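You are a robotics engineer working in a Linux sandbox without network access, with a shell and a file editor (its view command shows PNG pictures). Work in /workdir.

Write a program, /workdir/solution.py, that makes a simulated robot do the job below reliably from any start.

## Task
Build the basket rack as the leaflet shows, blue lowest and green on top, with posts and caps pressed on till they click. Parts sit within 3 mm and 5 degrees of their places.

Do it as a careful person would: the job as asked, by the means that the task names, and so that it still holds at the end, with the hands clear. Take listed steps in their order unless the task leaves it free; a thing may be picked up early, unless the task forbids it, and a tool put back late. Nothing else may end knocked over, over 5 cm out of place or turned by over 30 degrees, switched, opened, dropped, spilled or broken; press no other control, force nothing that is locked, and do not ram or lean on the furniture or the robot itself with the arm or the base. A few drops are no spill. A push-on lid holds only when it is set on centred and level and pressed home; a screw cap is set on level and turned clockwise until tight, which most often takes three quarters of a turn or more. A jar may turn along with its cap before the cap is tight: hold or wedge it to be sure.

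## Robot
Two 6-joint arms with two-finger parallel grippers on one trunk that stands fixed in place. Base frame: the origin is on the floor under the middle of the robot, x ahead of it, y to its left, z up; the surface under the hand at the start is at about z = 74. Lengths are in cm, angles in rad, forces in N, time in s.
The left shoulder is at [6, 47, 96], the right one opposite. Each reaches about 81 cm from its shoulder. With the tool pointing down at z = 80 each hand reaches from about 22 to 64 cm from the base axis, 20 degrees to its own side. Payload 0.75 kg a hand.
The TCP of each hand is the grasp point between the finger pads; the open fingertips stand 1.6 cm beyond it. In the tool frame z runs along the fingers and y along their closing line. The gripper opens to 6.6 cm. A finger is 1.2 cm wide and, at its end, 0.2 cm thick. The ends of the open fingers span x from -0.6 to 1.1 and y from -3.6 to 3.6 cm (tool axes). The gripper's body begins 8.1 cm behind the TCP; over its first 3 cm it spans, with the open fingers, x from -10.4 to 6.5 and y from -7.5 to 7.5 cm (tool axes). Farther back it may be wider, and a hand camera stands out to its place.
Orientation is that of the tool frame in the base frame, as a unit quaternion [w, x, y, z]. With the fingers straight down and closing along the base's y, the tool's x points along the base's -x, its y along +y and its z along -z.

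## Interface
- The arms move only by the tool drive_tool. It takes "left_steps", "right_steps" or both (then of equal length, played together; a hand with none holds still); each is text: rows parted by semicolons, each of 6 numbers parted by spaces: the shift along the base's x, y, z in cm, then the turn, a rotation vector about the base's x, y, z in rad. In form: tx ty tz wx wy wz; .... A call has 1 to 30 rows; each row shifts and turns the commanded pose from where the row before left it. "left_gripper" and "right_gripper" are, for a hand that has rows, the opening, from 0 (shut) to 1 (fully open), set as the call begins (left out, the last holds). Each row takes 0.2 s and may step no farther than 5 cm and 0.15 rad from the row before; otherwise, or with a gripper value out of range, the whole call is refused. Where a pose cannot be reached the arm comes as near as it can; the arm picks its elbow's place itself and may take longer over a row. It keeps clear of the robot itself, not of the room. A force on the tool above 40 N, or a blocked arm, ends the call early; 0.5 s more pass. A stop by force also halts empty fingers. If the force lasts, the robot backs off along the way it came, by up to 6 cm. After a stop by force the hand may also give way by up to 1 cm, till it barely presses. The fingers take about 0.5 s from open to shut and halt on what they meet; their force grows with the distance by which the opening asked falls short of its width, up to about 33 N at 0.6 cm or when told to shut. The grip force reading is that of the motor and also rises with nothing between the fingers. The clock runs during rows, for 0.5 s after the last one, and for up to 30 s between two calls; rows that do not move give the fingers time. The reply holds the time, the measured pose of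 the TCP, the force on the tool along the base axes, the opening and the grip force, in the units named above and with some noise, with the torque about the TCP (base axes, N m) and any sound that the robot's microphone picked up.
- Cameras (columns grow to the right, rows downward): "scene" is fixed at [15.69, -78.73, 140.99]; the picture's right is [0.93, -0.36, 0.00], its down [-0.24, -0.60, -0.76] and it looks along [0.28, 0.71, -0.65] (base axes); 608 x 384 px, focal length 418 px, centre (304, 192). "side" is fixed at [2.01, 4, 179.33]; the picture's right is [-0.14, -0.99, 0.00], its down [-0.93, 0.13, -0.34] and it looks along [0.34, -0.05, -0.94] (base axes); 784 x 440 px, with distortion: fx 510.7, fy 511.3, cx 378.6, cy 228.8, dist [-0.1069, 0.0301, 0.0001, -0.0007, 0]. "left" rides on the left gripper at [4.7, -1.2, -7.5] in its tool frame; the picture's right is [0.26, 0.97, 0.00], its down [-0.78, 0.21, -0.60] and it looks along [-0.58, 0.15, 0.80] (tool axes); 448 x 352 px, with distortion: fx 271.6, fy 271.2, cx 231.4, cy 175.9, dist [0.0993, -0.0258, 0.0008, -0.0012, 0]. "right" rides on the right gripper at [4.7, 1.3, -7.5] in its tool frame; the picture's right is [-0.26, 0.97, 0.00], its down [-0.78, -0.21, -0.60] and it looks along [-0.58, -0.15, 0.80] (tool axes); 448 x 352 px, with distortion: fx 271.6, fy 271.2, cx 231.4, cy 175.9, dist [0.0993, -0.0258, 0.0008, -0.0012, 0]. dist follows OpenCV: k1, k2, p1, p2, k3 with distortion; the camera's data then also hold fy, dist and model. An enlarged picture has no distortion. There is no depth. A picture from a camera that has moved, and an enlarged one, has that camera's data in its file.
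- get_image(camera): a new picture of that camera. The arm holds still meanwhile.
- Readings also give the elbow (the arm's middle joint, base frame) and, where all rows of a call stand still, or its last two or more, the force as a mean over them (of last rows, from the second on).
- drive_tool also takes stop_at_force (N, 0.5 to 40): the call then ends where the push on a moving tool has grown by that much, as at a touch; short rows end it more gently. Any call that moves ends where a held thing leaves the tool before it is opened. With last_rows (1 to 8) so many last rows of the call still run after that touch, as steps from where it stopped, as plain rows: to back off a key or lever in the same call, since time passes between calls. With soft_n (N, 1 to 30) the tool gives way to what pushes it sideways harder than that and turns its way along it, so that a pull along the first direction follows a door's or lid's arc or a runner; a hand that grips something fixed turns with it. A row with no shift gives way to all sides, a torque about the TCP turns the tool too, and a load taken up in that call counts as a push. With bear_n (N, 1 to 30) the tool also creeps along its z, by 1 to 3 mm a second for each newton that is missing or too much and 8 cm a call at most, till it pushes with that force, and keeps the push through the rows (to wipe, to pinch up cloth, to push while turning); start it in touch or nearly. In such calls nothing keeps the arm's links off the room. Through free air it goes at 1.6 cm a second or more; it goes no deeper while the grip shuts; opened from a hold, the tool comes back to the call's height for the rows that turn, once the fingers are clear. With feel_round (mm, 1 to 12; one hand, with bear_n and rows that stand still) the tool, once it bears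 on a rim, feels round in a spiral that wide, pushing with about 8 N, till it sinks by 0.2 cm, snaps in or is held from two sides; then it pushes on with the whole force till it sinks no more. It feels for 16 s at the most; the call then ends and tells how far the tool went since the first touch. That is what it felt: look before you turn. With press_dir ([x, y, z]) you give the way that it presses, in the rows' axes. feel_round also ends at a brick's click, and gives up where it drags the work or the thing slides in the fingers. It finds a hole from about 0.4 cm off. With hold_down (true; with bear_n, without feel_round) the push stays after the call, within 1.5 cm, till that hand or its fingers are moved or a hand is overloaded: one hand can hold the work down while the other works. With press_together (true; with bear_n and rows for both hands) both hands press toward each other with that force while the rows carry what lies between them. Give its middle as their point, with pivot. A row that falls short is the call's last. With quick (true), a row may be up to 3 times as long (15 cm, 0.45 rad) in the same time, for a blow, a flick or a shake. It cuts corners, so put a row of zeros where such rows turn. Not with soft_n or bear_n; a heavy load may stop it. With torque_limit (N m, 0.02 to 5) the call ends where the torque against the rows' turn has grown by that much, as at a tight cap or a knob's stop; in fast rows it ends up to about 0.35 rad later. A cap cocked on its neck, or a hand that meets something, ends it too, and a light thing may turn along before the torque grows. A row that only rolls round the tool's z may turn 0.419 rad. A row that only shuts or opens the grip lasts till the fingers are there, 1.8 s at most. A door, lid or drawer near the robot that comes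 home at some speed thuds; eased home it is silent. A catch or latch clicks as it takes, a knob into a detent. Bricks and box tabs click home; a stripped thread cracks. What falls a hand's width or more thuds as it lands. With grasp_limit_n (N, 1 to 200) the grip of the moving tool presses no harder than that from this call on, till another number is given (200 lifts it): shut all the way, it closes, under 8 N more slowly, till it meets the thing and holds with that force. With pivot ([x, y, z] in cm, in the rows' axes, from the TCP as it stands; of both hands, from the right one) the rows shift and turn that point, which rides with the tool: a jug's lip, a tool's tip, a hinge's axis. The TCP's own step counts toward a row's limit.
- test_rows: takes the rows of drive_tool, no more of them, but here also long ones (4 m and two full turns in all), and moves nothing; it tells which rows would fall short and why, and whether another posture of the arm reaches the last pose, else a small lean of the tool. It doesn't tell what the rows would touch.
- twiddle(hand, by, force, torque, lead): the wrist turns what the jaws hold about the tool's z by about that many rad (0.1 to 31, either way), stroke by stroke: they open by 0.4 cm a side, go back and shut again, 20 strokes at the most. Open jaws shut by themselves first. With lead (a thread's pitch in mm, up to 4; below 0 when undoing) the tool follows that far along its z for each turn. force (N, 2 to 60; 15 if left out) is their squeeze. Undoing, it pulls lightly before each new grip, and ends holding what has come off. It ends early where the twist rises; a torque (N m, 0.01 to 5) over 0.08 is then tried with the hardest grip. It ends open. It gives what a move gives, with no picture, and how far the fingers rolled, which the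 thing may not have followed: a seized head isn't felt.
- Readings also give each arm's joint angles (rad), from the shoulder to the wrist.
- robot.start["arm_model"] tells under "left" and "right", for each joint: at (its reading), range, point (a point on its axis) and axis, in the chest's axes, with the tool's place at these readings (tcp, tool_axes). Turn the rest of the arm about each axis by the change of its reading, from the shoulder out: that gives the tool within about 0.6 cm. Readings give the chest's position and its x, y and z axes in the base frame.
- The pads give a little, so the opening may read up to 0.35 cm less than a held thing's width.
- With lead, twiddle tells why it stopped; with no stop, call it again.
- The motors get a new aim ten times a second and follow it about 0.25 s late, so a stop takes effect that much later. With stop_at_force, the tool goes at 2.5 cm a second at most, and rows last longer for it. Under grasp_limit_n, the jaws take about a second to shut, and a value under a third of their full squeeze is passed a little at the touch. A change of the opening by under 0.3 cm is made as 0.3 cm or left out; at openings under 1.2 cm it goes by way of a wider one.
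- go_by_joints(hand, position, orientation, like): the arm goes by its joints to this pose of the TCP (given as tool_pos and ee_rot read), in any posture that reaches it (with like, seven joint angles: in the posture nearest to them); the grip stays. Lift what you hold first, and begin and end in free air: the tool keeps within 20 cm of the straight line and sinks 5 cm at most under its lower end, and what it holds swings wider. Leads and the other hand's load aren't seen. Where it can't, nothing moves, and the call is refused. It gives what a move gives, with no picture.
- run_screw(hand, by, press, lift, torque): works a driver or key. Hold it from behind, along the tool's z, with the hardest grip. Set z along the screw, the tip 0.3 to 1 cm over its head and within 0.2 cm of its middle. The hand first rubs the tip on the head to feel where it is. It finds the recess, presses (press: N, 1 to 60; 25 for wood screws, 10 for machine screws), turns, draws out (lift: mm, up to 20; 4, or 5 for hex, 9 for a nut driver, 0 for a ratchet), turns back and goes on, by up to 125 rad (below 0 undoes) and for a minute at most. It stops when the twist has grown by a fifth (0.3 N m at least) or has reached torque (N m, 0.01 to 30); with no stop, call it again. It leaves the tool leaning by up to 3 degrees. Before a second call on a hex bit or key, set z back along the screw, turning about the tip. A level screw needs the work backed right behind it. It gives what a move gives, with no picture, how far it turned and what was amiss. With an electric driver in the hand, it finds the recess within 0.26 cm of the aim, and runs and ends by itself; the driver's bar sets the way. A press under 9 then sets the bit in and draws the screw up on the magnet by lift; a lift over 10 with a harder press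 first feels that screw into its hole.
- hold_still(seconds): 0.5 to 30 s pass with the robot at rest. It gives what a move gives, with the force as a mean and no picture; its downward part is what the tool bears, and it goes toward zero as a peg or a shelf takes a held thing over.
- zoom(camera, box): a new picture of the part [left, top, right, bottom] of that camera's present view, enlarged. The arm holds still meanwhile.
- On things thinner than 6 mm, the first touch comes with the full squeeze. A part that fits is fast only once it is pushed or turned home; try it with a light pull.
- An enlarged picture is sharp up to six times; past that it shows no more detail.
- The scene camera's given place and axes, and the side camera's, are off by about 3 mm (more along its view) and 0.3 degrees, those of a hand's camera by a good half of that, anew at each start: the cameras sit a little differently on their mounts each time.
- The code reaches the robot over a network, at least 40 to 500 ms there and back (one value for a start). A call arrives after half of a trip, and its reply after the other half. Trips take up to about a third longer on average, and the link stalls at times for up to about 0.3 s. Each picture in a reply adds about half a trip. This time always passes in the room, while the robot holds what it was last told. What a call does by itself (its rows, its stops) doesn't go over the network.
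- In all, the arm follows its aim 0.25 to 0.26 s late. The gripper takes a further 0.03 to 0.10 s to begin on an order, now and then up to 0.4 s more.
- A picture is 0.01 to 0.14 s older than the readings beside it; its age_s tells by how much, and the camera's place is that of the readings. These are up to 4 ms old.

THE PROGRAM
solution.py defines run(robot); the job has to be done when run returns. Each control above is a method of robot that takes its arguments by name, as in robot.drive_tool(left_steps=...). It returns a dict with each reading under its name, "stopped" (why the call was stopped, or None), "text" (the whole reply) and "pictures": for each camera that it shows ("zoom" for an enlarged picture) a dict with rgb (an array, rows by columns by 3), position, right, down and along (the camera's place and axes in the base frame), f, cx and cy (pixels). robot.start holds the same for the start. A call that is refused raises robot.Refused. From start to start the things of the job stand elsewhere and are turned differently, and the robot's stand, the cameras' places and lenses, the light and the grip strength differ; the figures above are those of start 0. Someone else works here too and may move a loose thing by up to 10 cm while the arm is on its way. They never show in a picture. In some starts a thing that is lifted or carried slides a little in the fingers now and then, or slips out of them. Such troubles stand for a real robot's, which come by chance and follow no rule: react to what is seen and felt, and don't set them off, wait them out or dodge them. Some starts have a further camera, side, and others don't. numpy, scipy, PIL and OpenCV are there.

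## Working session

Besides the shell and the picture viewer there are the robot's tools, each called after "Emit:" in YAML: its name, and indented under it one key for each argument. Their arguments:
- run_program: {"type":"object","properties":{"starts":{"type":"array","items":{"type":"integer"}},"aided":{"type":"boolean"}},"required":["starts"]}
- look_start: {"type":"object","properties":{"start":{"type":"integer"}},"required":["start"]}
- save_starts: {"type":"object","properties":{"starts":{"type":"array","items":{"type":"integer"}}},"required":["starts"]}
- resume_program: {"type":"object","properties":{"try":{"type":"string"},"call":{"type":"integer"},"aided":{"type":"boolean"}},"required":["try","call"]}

Start 0 reads:
time: 0.0
left_tool_pos: [34.98, 5.65, 100.86]
left_ee_rot: [-0.004, 0.001, 1.0, 0.007]
left_force: [0.2, 0.1, -1.2]
left_wrist_torque: [0.05, 0.02, 0.0]
left_opening: 6.59
left_grip_force: 0.0
left_joint angles: [0.96, 0.557, 0.0, 0.93, 0.0, 1.672, 0.958]
left_elbow: [18.02, 29.9, 118.3]
right_tool_pos: [43.62, -30.0, 102.1]
right_ee_rot: [-0.004, -0.001, 1.0, -0.002]
right_force: [0.3, -0.3, 0.0]
right_wrist_torque: [-0.04, 0.03, -0.02]
right_opening: 6.59
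right_grip_force: 0.0
right_joint angles: [0.424, 0.192, 0.0, 1.454, 0.0, 1.506, 0.422]
right_elbow: [16.5, -42.18, 124.29]
chest position: [-0.01, 0.01, 96.0]
chest axes: [[1.0, 0.0, 0.0], [0.0, 1.0, 0.0], [0.0, 0.0, 1.0]]
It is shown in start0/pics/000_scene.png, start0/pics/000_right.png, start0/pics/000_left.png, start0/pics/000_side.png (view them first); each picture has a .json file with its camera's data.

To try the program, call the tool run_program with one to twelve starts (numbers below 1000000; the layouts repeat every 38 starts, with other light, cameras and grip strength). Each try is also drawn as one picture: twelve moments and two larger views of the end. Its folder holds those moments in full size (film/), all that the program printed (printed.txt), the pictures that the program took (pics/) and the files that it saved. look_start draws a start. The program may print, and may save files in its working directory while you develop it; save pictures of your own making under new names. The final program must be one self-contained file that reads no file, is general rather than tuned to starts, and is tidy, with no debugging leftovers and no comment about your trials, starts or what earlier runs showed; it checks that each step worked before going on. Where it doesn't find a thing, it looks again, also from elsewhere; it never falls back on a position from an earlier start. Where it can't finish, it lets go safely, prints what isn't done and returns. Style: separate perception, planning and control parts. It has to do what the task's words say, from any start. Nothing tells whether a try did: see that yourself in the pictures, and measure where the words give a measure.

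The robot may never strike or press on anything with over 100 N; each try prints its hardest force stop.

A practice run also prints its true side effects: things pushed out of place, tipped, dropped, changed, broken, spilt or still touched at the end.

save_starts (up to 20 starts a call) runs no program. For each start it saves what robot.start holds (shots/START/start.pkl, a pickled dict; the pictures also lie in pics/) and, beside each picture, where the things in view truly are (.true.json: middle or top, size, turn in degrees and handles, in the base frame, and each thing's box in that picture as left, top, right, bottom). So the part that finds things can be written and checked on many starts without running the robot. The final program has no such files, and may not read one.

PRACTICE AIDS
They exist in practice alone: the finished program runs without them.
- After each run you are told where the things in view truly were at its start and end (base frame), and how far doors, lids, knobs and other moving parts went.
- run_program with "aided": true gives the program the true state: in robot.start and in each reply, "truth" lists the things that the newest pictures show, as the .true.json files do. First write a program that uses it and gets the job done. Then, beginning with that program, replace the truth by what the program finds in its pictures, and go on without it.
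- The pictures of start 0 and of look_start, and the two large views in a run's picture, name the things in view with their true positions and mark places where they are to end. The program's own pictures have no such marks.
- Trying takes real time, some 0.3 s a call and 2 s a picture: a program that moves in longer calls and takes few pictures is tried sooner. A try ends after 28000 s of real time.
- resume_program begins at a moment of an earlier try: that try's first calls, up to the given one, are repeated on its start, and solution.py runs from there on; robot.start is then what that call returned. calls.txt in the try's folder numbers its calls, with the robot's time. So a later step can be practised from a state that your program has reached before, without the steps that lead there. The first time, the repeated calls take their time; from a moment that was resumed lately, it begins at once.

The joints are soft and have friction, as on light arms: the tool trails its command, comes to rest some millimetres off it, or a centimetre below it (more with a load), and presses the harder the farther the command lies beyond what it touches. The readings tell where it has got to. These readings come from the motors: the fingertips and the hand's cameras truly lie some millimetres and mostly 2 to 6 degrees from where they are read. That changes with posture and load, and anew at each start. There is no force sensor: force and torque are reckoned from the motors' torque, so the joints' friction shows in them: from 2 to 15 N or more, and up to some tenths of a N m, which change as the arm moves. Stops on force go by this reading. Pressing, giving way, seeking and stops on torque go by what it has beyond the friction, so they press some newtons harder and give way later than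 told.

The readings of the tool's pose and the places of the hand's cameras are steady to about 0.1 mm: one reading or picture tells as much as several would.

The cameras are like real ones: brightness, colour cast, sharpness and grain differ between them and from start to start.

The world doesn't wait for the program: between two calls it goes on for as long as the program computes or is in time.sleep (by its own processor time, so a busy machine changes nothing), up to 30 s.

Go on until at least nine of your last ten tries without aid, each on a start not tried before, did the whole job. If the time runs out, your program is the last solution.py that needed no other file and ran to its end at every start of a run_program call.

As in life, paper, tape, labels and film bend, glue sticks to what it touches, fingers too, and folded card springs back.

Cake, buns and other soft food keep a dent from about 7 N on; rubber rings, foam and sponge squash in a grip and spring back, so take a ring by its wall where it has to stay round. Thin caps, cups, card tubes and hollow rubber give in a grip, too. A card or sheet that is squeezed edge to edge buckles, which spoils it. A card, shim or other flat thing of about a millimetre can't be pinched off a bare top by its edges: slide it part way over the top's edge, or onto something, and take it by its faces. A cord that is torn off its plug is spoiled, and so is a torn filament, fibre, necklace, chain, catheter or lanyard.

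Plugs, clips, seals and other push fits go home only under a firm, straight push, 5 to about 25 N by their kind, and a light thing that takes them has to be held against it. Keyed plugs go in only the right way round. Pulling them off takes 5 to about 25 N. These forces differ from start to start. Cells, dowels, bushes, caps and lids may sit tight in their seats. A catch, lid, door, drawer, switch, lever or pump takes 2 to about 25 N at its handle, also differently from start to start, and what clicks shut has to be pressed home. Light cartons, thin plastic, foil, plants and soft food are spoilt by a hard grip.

```bash
cd /workdir && ls -laR . | head -50 && for f in start0/pics/*.json; do echo $f; cat $f; echo; done; nproc; free -g; python3 -V
```

```text
.:
total 16
drwxr-xr-x  4 agent agent 4096 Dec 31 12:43 .
drwxr-xr-x 22 root  root  4096 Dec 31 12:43 ..
drwxr-xr-x  2 agent agent 4096 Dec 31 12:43 pics
drwxr-xr-x  3 agent agent 4096 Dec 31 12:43 start0

./pics:
total 8
drwxr-xr-x 2 agent agent 4096 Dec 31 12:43 .
drwxr-xr-x 4 agent agent 4096 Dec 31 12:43 ..

./start0:
total 12
drwxr-xr-x 3 agent agent 4096 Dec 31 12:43 .
drwxr-xr-x 4 agent agent 4096 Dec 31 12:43 ..
drwxr-xr-x 2 agent agent 4096 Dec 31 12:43 pics

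./start0/pics:
total 1308
drwxr-xr-x 2 agent agent   4096 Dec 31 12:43 .
drwxr-xr-x 3 agent agent   4096 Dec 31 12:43 ..
-rw-r--r-- 1 agent agent    272 Jan  1  1970 000_left.json
-rw-r--r-- 1 agent agent 228413 Jan  1  1970 000_left.png
-rw-r--r-- 1 agent agent    277 Jan  1  1970 000_right.json
-rw-r--r-- 1 agent agent 229418 Jan  1  1970 000_right.png
-rw-r--r-- 1 agent agent    197 Jan  1  1970 000_scene.json
-rw-r--r-- 1 agent agent 371948 Jan  1  1970 000_scene.png
-rw-r--r-- 1 agent agent    270 Jan  1  1970 000_side.json
-rw-r--r-- 1 agent agent 476044 Jan  1  1970 000_side.png
start0/pics/000_left.json
{"position": [30.35, 4.31, 108.5], "right": [-0.2556, 0.9666, 0.0154], "down": [0.782, 0.1973, 0.5913], "along": [0.5686, 0.1632, -0.8063], "f": 271.6, "cx": 231.4, "cy": 175.9, "fy": 271.2, "dist": [0.0993, -0.0258, 0.0008, -0.0012, 0], "model": "radial", "age_s": 0.046}
start0/pics/000_right.json
{"position": [38.99, -28.78, 109.67], "right": [0.2534, 0.9673, -0.0072], "down": [0.783, -0.2007, 0.5888], "along": [0.5681, -0.1549, -0.8083], "f": 271.6, "cx": 231.4, "cy": 175.9, "fy": 271.2, "dist": [0.0993, -0.0258, 0.0008, -0.0012, 0], "model": "radial", "age_s": 0.038}
start0/pics/000_scene.json
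{"position": [15.69, -78.73, 140.99], "right": [0.9311, -0.3647, 0.0], "down": [-0.2363, -0.6033, -0.7617], "along": [0.2778, 0.7093, -0.6479], "f": 417.8, "cx": 304.0, "cy": 192.0, "age_s": 0.016}
start0/pics/000_side.json
{"position": [2.01, 4.0, 179.33], "right": [-0.1424, -0.9898, 0.0], "down": [-0.9314, 0.134, -0.3384], "along": [0.335, -0.0482, -0.941], "f": 510.7, "cx": 378.6, "cy": 228.8, "fy": 511.3, "dist": [-0.1069, 0.0301, 0.0001, -0.0007, 0], "model": "radial", "age_s": 0.038}
2
               total        used        free      shared  buff/cache   available
Mem:               3           0           3           0           0           3
Swap:              0           0           0
Python 3.13.15
```

View /workdir/start0/pics/000_scene.png

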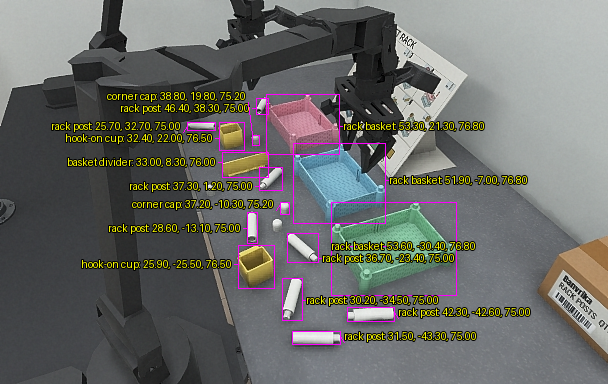

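View /workdir/start0/pics/000_side.png

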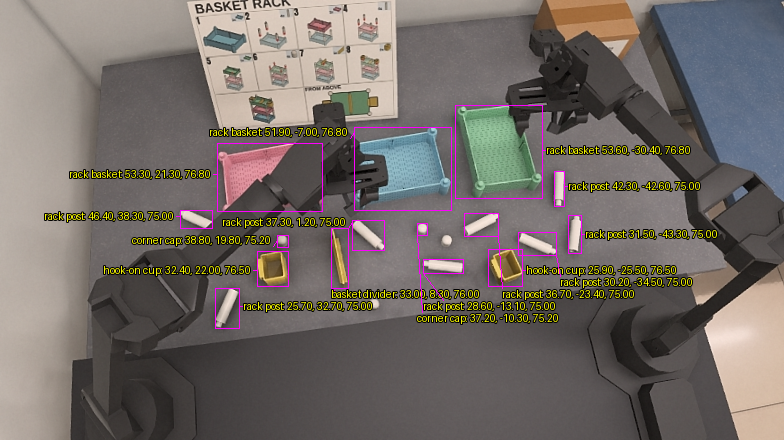

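View /workdir/start0/pics/000_left.png

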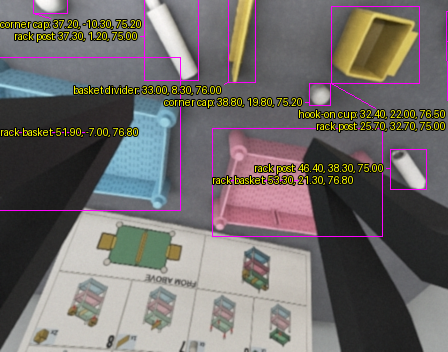

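View /workdir/start0/pics/000_right.png

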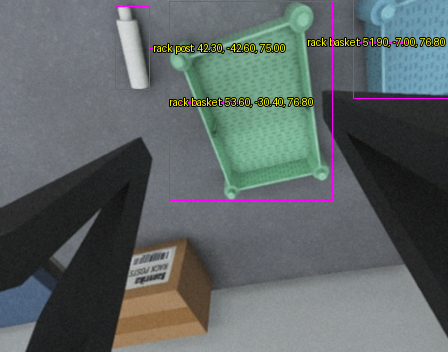

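```bash
cd /workdir && cat > solution.py <<'EOF'
import numpy as np
def run(robot):
    s = robot.start
    for k,v in s.items():
        if k!='pictures': print(k, ':', v)
    print([m for m in dir(robot) if not m.startswith('_')])
    for box in ([185,0,405,130],[190,10,295,90],[290,5,400,85],[215,80,400,130],[290,80,400,125],[350,120,455,215],[450,100,550,200],[245,220,355,295],[400,210,530,295]):
        r = robot.zoom(camera='side', box=box)
        print(r['text'])
    for box in ([210,200,330,320],[180,90,300,200],[325,195,465,300],[280,135,395,225],[280,290,400,360]):
        r = robot.zoom(camera='scene', box=box)
    for box in ([50,200,320,352],[80,210,200,290],[320,0,448,110],[130,0,270,100]):
        r = robot.zoom(camera='left', box=box)
    r = robot.zoom(camera='right', box=[160,0,340,200])
    print({k:v for k,v in r['pictures']['zoom'].items() if k!='rgb'}, r['pictures']['zoom']['rgb'].shape)
EOF
```

```text
(no output)
```

Emit:
run_program:
  starts: [0]
  aided: true

```text
start 0: the program ran to its end; ended at 4 s after 19 calls; force stops 0; side effects: none; picture: runs/001_start0/film.png
truly, at the start (base frame, cm): rack basket middle [51.9, -7.0, 76.8], turned -87.0 degrees; rack basket middle [53.3, 21.3, 76.8], turned -87.0 degrees; rack basket middle [53.6, -30.4, 76.8], turned -180.0 degrees; basket divider middle [33.0, 8.3, 76.0], turned -176.0 degrees; hook-on cup middle [32.4, 22.0, 76.5], turned 4.0 degrees; hook-on cup middle [25.9, -25.5, 76.5], turned 12.0 degrees; rack post middle [37.3, 1.2, 75.0], turned -141.0 degrees; rack post middle [46.4, 38.3, 75.0], turned 58.0 degrees; rack post middle [28.6, -13.1, 75.0], turned 75.0 degrees; rack post middle [25.7, 32.7, 75.0], turned 153.0 degrees; rack post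 middle [31.5, -43.3, 75.0], turned -22.0 degrees; rack post middle [42.3, -42.6, 75.0], turned 163.0 degrees; rack post middle [36.7, -23.4, 75.0], turned -70.0 degrees; rack post middle [30.2, -34.5, 75.0], turned -123.0 degrees; corner cap middle [38.8, 19.8, 75.2], turned 121.0 degrees; corner cap middle [37.2, -10.3, 75.2], turned 150.0 degrees
truly, at the end (base frame, cm): rack basket middle [51.9, -7.0, 76.8], turned -87.0 degrees; rack basket middle [53.3, 21.3, 76.8], turned -87.0 degrees; rack basket middle [53.6, -30.4, 76.8], turned -180.0 degrees; basket divider middle [33.0, 8.3, 76.0], turned -176.0 degrees; hook-on cup middle [32.4, 22.0, 76.5], turned 4.0 degrees; hook-on cup middle [25.9, -25.5, 76.5], turned 12.0 degrees; rack post middle [37.3, 1.2, 75.0], turned -141.0 degrees; rack post middle [46.4, 38.3, 75.0], turned 58.0 degrees; rack post middle [28.6, -13.1, 75.0], turned 75.0 degrees; rack post middle [25.7, 32.7, 75.0], turned 153.0 degrees; rack post middle [31.5, -43.3, 75.0], turned -22.0 degrees; rack post middle [42.3, -42.6, 75.0], turned 163.0 degrees; rack post middle [36.7, -23.4, 75.0], turned -70.0 degrees; rack post middle [30.2, -34.5, 75.0], turned -123.0 degrees; corner cap middle [38.8, 19.8, 75.2], turned 121.0 degrees; corner cap middle [37.2, -10.3, 75.2], turned 150.0 degrees
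8.2], 'yaw': -123.0, 'tilt': 90, 'foot_top_z': [74.0, 76.1]}, {'name': 'corner cap', 'centre': [38.8, 19.8, 75.2], 'size': [2.1, 2.1, 2.4], 'yaw': 121.0, 'tilt': 0, 'foot_top_z': [74.0, 76.4]}, {'name': 'corner cap', 'centre': [37.2, -10.3, 75.2], 'size': [2.1, 2.1, 2.4], 'yaw': 150.0, 'tilt': 0, 'foot_top_z': [74.0, 76.4]}]
arm_model : {'left': {'at': [0.95993, 0.55711, 0.0, 0.92974, -0.00052, 1.67133, 0.95749], 'range': [[-3.05433, 3.05433], [-1.81514, 1.22173], [0.0, 0.0], [0.03491, 3.10669], [-3.05433, 3.05433], [-1.8326, 2.19911], [-3.05433, 3.05433]], 'point': [[6.0, 47.0, -4.8], [6.0, 47.0, 0.0], [6.0, 47.0, 0.0], [18.0, 29.86, 22.31], [29.43, 13.54, 23.99], [35.14, 5.37, 24.83], [35.05, 5.52, 14.35]], 'axis': [[0.0, 0.0, -1.0], [0.8192, 0.5735, 0.0], [0.0, 0.0, 0.0], [0.8192, 0.5735, 0.0], [-0.5715, 0.8163, -0.0838], [0.8192, 0.5736, 0.0006], [0.009, -0.0139, 0.9999]], 'slides': [False, False, False, False, False, False, False], 'tcp': [34.97, 5.65, 4.86], 'tool_axes': [[-1.0, 0.0017, 0.0083], [0.0018, 0.9999, 0.0139], [-0.0083, 0.0139, -0.9999]]}, 'right': {'at': [0.42446, 0.19146, 0.0, 1.45403, 0.0007, 1.50674, 0.42237], 'range': [[-3.05433, 3.05433], [-1.81514, 1.22173], [0.0, 0.0], [0.03491, 3.10669], [-3.05433, 3.05433], [-1.8326, 2.19911], [-3.05433, 3.05433]], 'point': [[6.0, -47.0, -4.81], [6.0, -47.0, 0.0], [6.0, -47.0, 0.0], [16.53, -42.24, 28.32], [34.7, -34.03, 26.83], [43.79, -29.92, 26.08], [43.69, -29.96, 15.61]], 'axis': [[0.0, 0.0, 1.0], [-0.4118, 0.9113, 0.0], [0.0, 0.0, 0.0], [-0.4118, 0.9113, 0.0], [0.9087, 0.4107, -0.0746], [-0.4117, 0.9113, 0.0007], [-0.0099, -0.0037, -0.9999]], 'slides': [False, False, False, False, False, False, False], 'tcp': [43.6, -30.0, 6.11], 'tool_axes': [[-1.0, -0.0013, 0.0091], [-0.0013, 1.0, -0.0037], [-0.0091, -0.0037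, -1.0]]}}
['Refused', 'start']
3.22 times; it has an f, cx and cy of its own
5.17 times; it has an f, cx and cy of its own
5.28 times; it has an f, cx and cy of its own
4.16 times; it has an f, cx and cy of its own
7.04 times; it has an f, cx and cy of its own
4.63 times; it has an f, cx and cy of its own
4.33 times; it has an f, cx and cy of its own
5.87 times; it has an f, cx and cy of its own
5.17 times; it has an f, cx and cy of its own
{'position': array([ 38.97, -28.77, 109.6 ]), 'right': array([ 0.2534,  0.9673, -0.0074]), 'down': array([ 0.7828, -0.2006,  0.5891]), 'along': array([ 0.5684, -0.1551, -0.808 ]), 'f': 491.4, 'cx': 191.1, 'cy': 308.3, 'age_s': 0.032} (352, 448, 3)
```

Emit:
save_starts:
  starts: [0,1,2,3,4,5,6,7,8,9,10,11,12,13,14,15,16,17,18,19]

```text
shots/0: start.pkl, pics/000_scene.true.json, pics/000_right.true.json, pics/000_left.true.json, pics/000_side.true.json
shots/1: start.pkl, pics/000_scene.true.json, pics/000_right.true.json, pics/000_left.true.json, pics/000_side.true.json
shots/2: start.pkl, pics/000_scene.true.json, pics/000_right.true.json, pics/000_left.true.json, pics/000_side.true.json
shots/3: start.pkl, pics/000_scene.true.json, pics/000_right.true.json, pics/000_left.true.json, pics/000_side.true.json
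shots/4: start.pkl, pics/000_scene.true.json, pics/000_right.true.json, pics/000_left.true.json, pics/000_side.true.json
shots/5: start.pkl, pics/000_scene.true.json, pics/000_right.true.json, pics/000_left.true.json, pics/000_side.true.json
shots/6: start.pkl, pics/000_scene.true.json, pics/000_right.true.json, pics/000_left.true.json, pics/000_side.true.json
shots/7: start.pkl, pics/000_scene.true.json, pics/000_right.true.json, pics/000_left.true.json, pics/000_side.true.json
shots/8: start.pkl, pics/000_scene.true.json, pics/000_right.true.json, pics/000_left.true.json, pics/000_side.true.json
shots/9: start.pkl, pics/000_scene.true.json, pics/000_right.true.json, pics/000_left.true.json, pics/000_side.true.json
shots/10: start.pkl, pics/000_scene.true.json, pics/000_right.true.json, pics/000_left.true.json, pics/000_side.true.json
shots/11: start.pkl, pics/000_scene.true.json, pics/000_right.true.json, pics/000_left.true.json, pics/000_side.true.json
shots/12: start.pkl, pics/000_scene.true.json, pics/000_right.true.json, pics/000_left.true.json, pics/000_side.true.json
shots/13: start.pkl, pics/000_scene.true.json, pics/000_right.true.json, pics/000_left.true.json, pics/000_side.true.json
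shots/14: start.pkl, pics/000_scene.true.json, pics/000_right.true.json, pics/000_left.true.json, pics/000_side.true.json
shots/15: start.pkl, pics/000_scene.true.json, pics/000_right.true.json, pics/000_left.true.json, pics/000_side.true.json
shots/16: start.pkl, pics/000_scene.true.json, pics/000_right.true.json, pics/000_left.true.json, pics/000_side.true.json
shots/17: start.pkl, pics/000_scene.true.json, pics/000_right.true.json, pics/000_left.true.json, pics/000_side.true.json
shots/18: start.pkl, pics/000_scene.true.json, pics/000_right.true.json, pics/000_left.true.json, pics/000_side.true.json
shots/19: start.pkl, pics/000_scene.true.json, pics/000_right.true.json, pics/000_left.true.json, pics/000_side.true.json
```

```bash
cd /workdir && ls runs/001_start0 runs/001_start0/*/ && cat runs/001_start0/printed.txt | cut -c1-6000; cat shots/0/pics/000_side.true.json; cat runs/001_start0/calls.txt | head -5
```

```text
runs/001_start0:
calls.txt
film
film.png
pics
printed.txt
solution.py

runs/001_start0/film/:
00_0s.png
01_0s.png
02_0s.png
03_0s.png
04_0s.png
05_0s.png
06_4s.png
07_4s.png
08_4s.png
09_4s.png
10_4s.png
11_4s.png

runs/001_start0/pics/:
000_left.json
000_left.png
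000_right.json
000_right.png
000_scene.json
000_scene.png
000_side.json
000_side.png
001_zoom.json
001_zoom.png
002_zoom.json
002_zoom.png
003_zoom.json
003_zoom.png
004_zoom.json
004_zoom.png
005_zoom.json
005_zoom.png
006_zoom.json
006_zoom.png
007_zoom.json
007_zoom.png
008_zoom.json
008_zoom.png
009_zoom.json
009_zoom.png
010_zoom.json
010_zoom.png
011_zoom.json
011_zoom.png
012_zoom.json
012_zoom.png
013_zoom.json
013_zoom.png
014_zoom.json
014_zoom.png
015_zoom.json
015_zoom.png
016_zoom.json
016_zoom.png
017_zoom.json
017_zoom.png
018_zoom.json
018_zoom.png
019_zoom.json
019_zoom.png
stopped : None
text : time: 0.0
left_tool_pos: [34.98, 5.65, 100.86]
left_ee_rot: [-0.004, 0.001, 1.0, 0.007]
left_force: [0.2, 0.1, -1.2]
left_wrist_torque: [0.05, 0.02, 0.0]
left_opening: 6.59
left_grip_force: 0.0
left_joint angles: [0.96, 0.557, 0.0, 0.93, 0.0, 1.672, 0.958]
left_elbow: [18.02, 29.9, 118.3]
right_tool_pos: [43.62, -30.0, 102.1]
right_ee_rot: [-0.004, -0.001, 1.0, -0.002]
right_force: [0.3, -0.3, 0.0]
right_wrist_torque: [-0.04, 0.03, -0.02]
right_opening: 6.59
right_grip_force: 0.0
right_joint angles: [0.424, 0.192, 0.0, 1.454, 0.0, 1.506, 0.422]
right_elbow: [16.5, -42.18, 124.29]
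chest position: [-0.01, 0.01, 96.0]
chest axes: [[1.0, 0.0, 0.0], [0.0, 1.0, 0.0], [0.0, 0.0, 1.0]]
time : 0.0
left_tool_pos : [34.98, 5.65, 100.86]
left_ee_rot : [-0.004, 0.001, 1.0, 0.007]
left_force : [0.2, 0.1, -1.2]
left_wrist_torque : [0.05, 0.02, 0.0]
left_opening : 6.59
left_grip_force : 0.0
left_joint angles : [0.96, 0.557, 0.0, 0.93, 0.0, 1.672, 0.958]
left_elbow : [18.02, 29.9, 118.3]
right_tool_pos : [43.62, -30.0, 102.1]
right_ee_rot : [-0.004, -0.001, 1.0, -0.002]
right_force : [0.3, -0.3, 0.0]
right_wrist_torque : [-0.04, 0.03, -0.02]
right_opening : 6.59
right_grip_force : 0.0
right_joint angles : [0.424, 0.192, 0.0, 1.454, 0.0, 1.506, 0.422]
right_elbow : [16.5, -42.18, 124.29]
chest position : [-0.01, 0.01, 96.0]
chest axes : [[1.0, 0.0, 0.0], [0.0, 1.0, 0.0], [0.0, 0.0, 1.0]]
truth : [{'name': 'rack basket', 'centre': [51.9, -7.0, 76.8], 'size': [21.0, 15.0, 5.7], 'yaw': -87.0, 'tilt': 0, 'foot_top_z': [74.0, 79.7]}, {'name': 'rack basket', 'centre': [53.3, 21.3, 76.8], 'size': [21.0, 15.0, 5.7], 'yaw': -87.0, 'tilt': 0, 'foot_top_z': [74.0, 79.7]}, {'name': 'rack basket', 'centre': [53.6, -30.4, 76.8], 'size': [21.0, 15.0, 5.7], 'yaw': -180.0, 'tilt': 0, 'foot_top_z': [74.0, 79.7]}, {'name': 'basket divider', 'centre': [33.0, 8.3, 76.0], 'size': [12.3, 1.6, 4.0], 'yaw': -176.0, 'tilt': 0, 'foot_top_z': [74.0, 78.0]}, {'name': 'hook-on cup', 'centre': [32.4, 22.0, 76.5], 'size': [5.6, 5.1, 5.0], 'yaw': 4.0, 'tilt': 0, 'foot_top_z': [74.0, 79.0]}, {'name': 'hook-on cup', 'centre': [25.9, -25.5, 76.5], 'size': [5.6, 5.1, 5.0], 'yaw': 12.0, 'tilt': 0, 'foot_top_z': [74.0, 79.0]}, {'name': 'rack post', 'centre': [37.3, 1.2, 75.0], 'size': [2.1, 2.1, 8.2], 'yaw': -141.0, 'tilt': 90, 'foot_top_z': [74.0, 76.1]}, {'name': 'rack post', 'centre': [46.4, 38.3, 75.0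], 'size': [2.1, 2.1, 8.2], 'yaw': 58.0, 'tilt': 90, 'foot_top_z': [74.0, 76.1]}, {'name': 'rack post', 'centre': [28.6, -13.1, 75.0], 'size': [2.1, 2.1, 8.2], 'yaw': 75.0, 'tilt': 90, 'foot_top_z': [74.0, 76.1]}, {'name': 'rack post', 'centre': [25.7, 32.7, 75.0], 'size': [2.1, 2.1, 8.2], 'yaw': 153.0, 'tilt': 90, 'foot_top_z': [74.0, 76.1]}, {'name': 'rack post', 'centre': [31.5, -43.3, 75.0], 'size': [2.1, 2.1, 8.2], 'yaw': -22.0, 'tilt': 90, 'foot_top_z': [74.0, 76.1]}, {'name': 'rack post', 'centre': [42.3, -42.6, 75.0], 'size': [2.1, 2.1, 8.2], 'yaw': 163.0, 'tilt': 90, 'foot_top_z': [74.0, 76.1]}, {'name': 'rack post', 'centre': [36.7, -23.4, 75.0], 'size': [2.1, 2.1, 8.2], 'yaw': -70.0, 'tilt': 90, 'foot_top_z': [74.0, 76.1]}, {'name': 'rack post', 'centre': [30.2, -34.5, 75.0], 'size': [2.1, 2.1, 8.2], 'yaw': -123.0, 'tilt': 90, 'foot_top_z': [74.0, 76.1]}, {'name': 'corner cap', 'centre': [38.8, 19.8, 75.2], 'size': [2.1, 2.1, 2.4], 'yaw': 121.0, 'tilt': 0, 'foot_top_z': [74.0, 76.4]}, {'name': 'corner cap', 'centre': [37.2, -10.3, 75.2], 'size': [2.1, 2.1, 2.4], 'yaw': 150.0, 'tilt': 0, 'foot_top_z': [74.0, 76.4]}]
arm_model : {'left': {'at': [0.95993, 0.55711, 0.0, 0.92974, -0.00052, 1.67133, 0.95749], 'range': [[-3.05433, 3.05433], [-1.81514, 1.22173], [0.0, 0.0], [0.03491, 3.10669], [-3.05433, 3.05433], [-1.8326, 2.19911], [-3.05433, 3.05433]], 'point': [[6.0, 47.0, -4.8], [6.0, 47.0, 0.0], [6.0, 47.0, 0.0], [18.0, 29.86, 22.31], [29.43, 13.54, 23.99], [35.14, 5.37, 24.83], [35.05, 5.52, 14.35]], 'axis': [[0.0, 0.0, -1.0], [0.8192, 0.5735, 0.0], [0.0, 0.0, 0.0], [0.8192, 0.5735, 0.0], [-0.5715, 0.8163, -0.0838], [0.8192, 0.5736, 0.0006], [0.009, -0.0139, 0.9999]], 'slides': [False, False, False, False, False, False, False], 'tcp': [34.97, 5.65, 4.86], 'tool_axes':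 [[-1.0, 0.0017, 0.0083], [0.0018, 0.9999, 0.0139], [-0.0083, 0.0139, -0.9999]]}, 'right': {'at': [0.42446, 0.19146, 0.0, 1.45403, 0.0007, 1.50674, 0.42237], 'range': [[-3.05433, 3.05433], [-1.81514, 1.22173], [0.0, 0.0], [0.03491, 3.10669], [-3.05433, 3.05433], [-1.8326, 2.19911], [-3.05433, 3.05433]], 'point': [[6.0, -47.0, -4.81], [6.0, -47.0, 0.0], [6.0, -47.0, 0.0], [16.53, -42.24, 28.32], [34.7, -34.03, 26.83], [43.79, -29.92, 26.08], [43.69, -29.96, 15.61]], 'axis': [[0.0, 0.0, 1.0], [-0.4118, 0.9113, 0.0], [0.0, 0.0, 0.0], [-0.4118, 0.9113, 0.0], [0.9087, 0.4107, -0.0746], [-0.4117, 0.9113, 0.0007], [-0.0099, -0.0037, -0.9999]], 'slides': [False, False, False, False, False, False, False], 'tcp': [43.6, -30.0, 6.11], 'tool_axes': [[-1.0, -0.0013, 0.0091], [-0.0013, 1.0, -0.0037], [-0.0091, -0.0037, -1.0]]}}
['Refused', 'start']
3.22 times; it has an f, cx and cy of its own
5.17 times; it has an f, cx and cy of its own
5.28 times; it has an f, cx and cy of its own
4.16 times; it has an f, cx and cy of its own
7.04 times; it has an f, cx and cy of its own
4.63 times; it has an f, cx and cy of its own
4.33 times; it has an f, cx and cy of its own
5.87 times; it has an f, cx and cy of its own
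5.17 times; it has an f, cx and cy of its own
{'position': array([ 38.97, -28.77, 109.6 ]), 'right': array([ 0.2534,  0.9673, -0.0074]), 'down': array([ 0.7828, -0.2006,  0.5891]), 'along': array([ 0.5684, -0.1551, -0.808 ]), 'f': 491.4, 'cx': 191.1, 'cy': 308.3, 'age_s': 0.032} (352, 448, 3)
{"time_s": 0.0, "things": [{"name": "rack basket", "centre": [51.9, -7.0, 76.8], "size": [21.0, 15.0, 5.7], "yaw": -87.0, "tilt": 0, "foot_top_z": [74.0, 79.7], "box": [354, 127, 451, 210]}, {"name": "rack basket", "centre": [53.3, 21.3, 76.8], "size": [21.0, 15.0, 5.7], "yaw": -87.0, "tilt": 0, "foot_top_z": [74.0, 79.7], "box": [217, 143, 322, 211]}, {"name": "rack basket", "centre": [53.6, -30.4, 76.8], "size": [21.0, 15.0, 5.7], "yaw": -180.0, "tilt": 0, "foot_top_z": [74.0, 79.7], "box": [455, 105, 542, 198]}, {"name": "basket divider", "centre": [33.0, 8.3, 76.0], "size": [12.3, 1.6, 4.0], "yaw": -176.0, "tilt": 0, "foot_top_z": [74.0, 78.0], "box": [331, 228, 348, 288]}, {"name": "hook-on cup", "centre": [32.4, 22.0, 76.5], "size": [5.6, 5.1, 5.0], "yaw": 4.0, "tilt": 0, "foot_top_z": [74.0, 79.0], "box": [257, 251, 288, 286]}, {"name": "hook-on cup", "centre": [25.9, -25.5, 76.5], "size": [5.6, 5.1, 5.0], "yaw": 12.0, "tilt": 0, "foot_top_z": [74.0, 79.0], "box": [488, 249, 522, 286]}, {"name": "rack post", "centre": [37.3, 1.2, 75.0], "size": [2.1, 2.1, 8.2], "yaw": -141.0, "tilt": 90, "foot_top_z": [74.0, 76.1], "box": [352, 220, 384, 250]}, {"name": "rack post", "centre": [46.4, 38.3, 75.0], "size": [2.1, 2.1, 8.2], "yaw": 58.0, "tilt": 90, "foot_top_z": [74.0, 76.1], "box": [180, 210, 212, 228]}, {"name": "rack post", "centre": [28.6, -13.1, 75.0], "size": [2.1, 2.1, 8.2], "yaw": 75.0, "tilt": 90, "foot_top_z": [74.0, 76.1], "box": [423, 259, 463, 273]}, {"name": "rack post",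 "centre": [25.7, 32.7, 75.0], "size": [2.1, 2.1, 8.2], "yaw": 153.0, "tilt": 90, "foot_top_z": [74.0, 76.1], "box": [215, 288, 239, 328]}, {"name": "rack post", "centre": [31.5, -43.3, 75.0], "size": [2.1, 2.1, 8.2], "yaw": -22.0, "tilt": 90, "foot_top_z": [74.0, 76.1], "box": [568, 215, 581, 253]}, {"name": "rack post", "centre": [42.3, -42.6, 75.0], "size": [2.1, 2.1, 8.2], "yaw": 163.0, "tilt": 90, "foot_top_z": [74.0, 76.1], "box": [554, 171, 564, 206]}, {"name": "rack post", "centre": [36.7, -23.4, 75.0], "size": [2.1, 2.1, 8.2], "yaw": -70.0, "tilt": 90, "foot_top_z": [74.0, 76.1], "box": [464, 213, 498, 236]}, {"name": "rack post", "centre": [30.2, -34.5, 75.0], "size": [2.1, 2.1, 8.2], "yaw": -123.0, "tilt": 90, "foot_top_z": [74.0, 76.1], "box": [518, 232, 556, 255]}, {"name": "corner cap", "centre": [38.8, 19.8, 75.2], "size": [2.1, 2.1, 2.4], "yaw": 121.0, "tilt": 0, "foot_top_z": [74.0, 76.4], "box": [277, 235, 288, 247]}, {"name": "corner cap", "centre": [37.2, -10.3, 75.2], "size": [2.1, 2.1, 2.4], "yaw": 150.0, "tilt": 0, "foot_top_z": [74.0, 76.4], "box": [417, 223, 427, 235]}]}1 0.1 s zoom
2 0.3 s zoom
3 0.5 s zoom
4 0.7 s zoom
5 0.9 s zoom
```

View /workdir/runs/001_start0/pics/001_zoom.png

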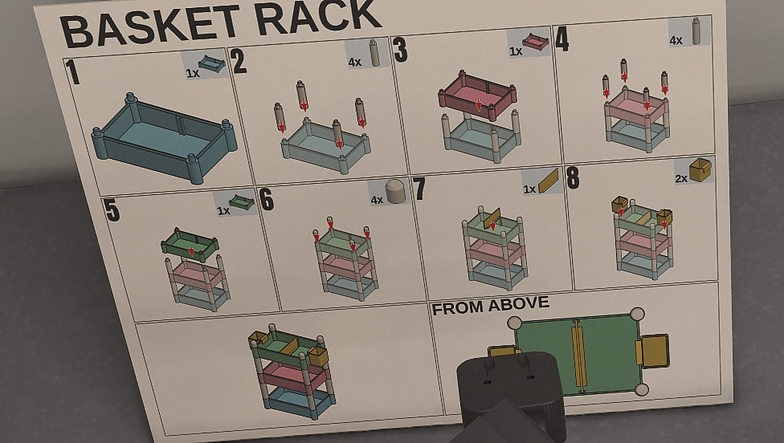

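View /workdir/runs/001_start0/pics/002_zoom.png

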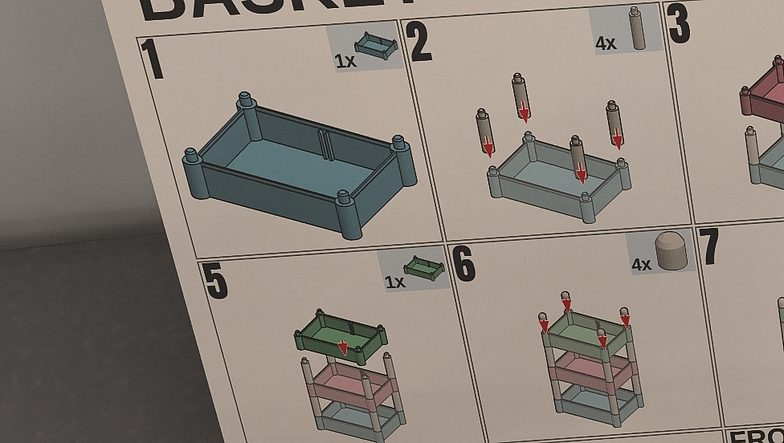

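View /workdir/runs/001_start0/pics/003_zoom.png

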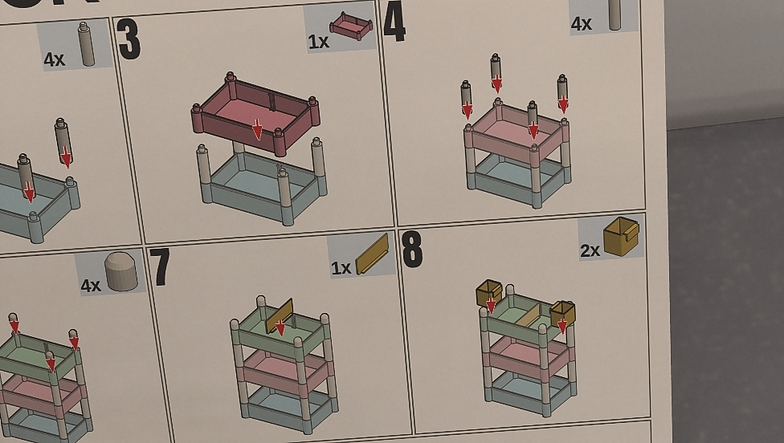

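View /workdir/runs/001_start0/pics/004_zoom.png

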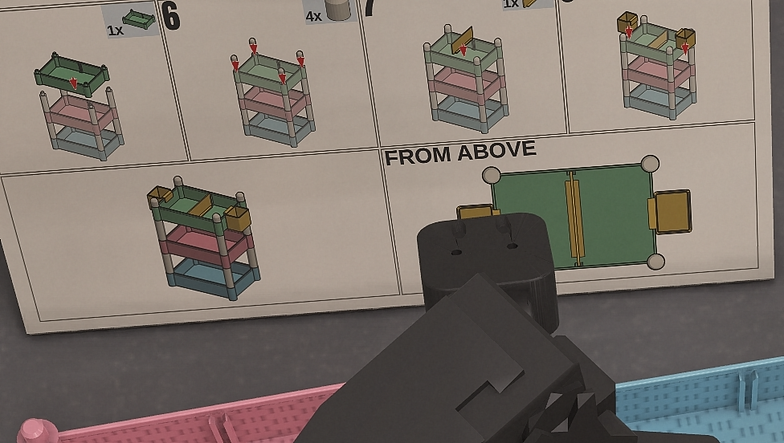

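```bash
cd /workdir && mkdir -p tools tmp && cat > tools/mont.py <<'EOF'
import sys, cv2, numpy as np
def mont(files, out, cols=2, scale=1.0, label=True):
    ims=[cv2.imread(f) if isinstance(f,str) else f for f in files]
    h=max(i.shape[0] for i in ims); w=max(i.shape[1] for i in ims)
    rows=(len(ims)+cols-1)//cols
    M=np.zeros((rows*h,cols*w,3),np.uint8)
    for k,i in enumerate(ims):
        r,c=divmod(k,cols)
        M[r*h:r*h+i.shape[0],c*w:c*w+i.shape[1]]=i
        if label and isinstance(files[k],str):
            cv2.putText(M,'/'.join(files[k].split('/')[-3:]).replace('pics/','')[:-4],(c*w+3,r*h+int(14/scale)),0,0.45/scale,(0,255,255),max(1,int(round(1/scale))))
    if scale!=1: M=cv2.resize(M,None,fx=scale,fy=scale,interpolation=cv2.INTER_AREA if scale<1 else cv2.INTER_CUBIC)
    cv2.imwrite(out,M)
if __name__=='__main__':
    mont(sys.argv[4:],sys.argv[1],int(sys.argv[2]),float(sys.argv[3]))
EOF
P=runs/001_start0/pics; python3 tools/mont.py tmp/a.png 2 1 $P/00[6-9]_zoom.png; python3 tools/mont.py tmp/b.png 2 1 $P/01[0-4]_zoom.png $P/017_zoom.png;  python3 tools/mont.py tmp/c.png 4 0.8 shots/{1,2,3,4,5,6,7,8,9,10,11,12}/pics/000_scene.png
```

```text
(no output)
```

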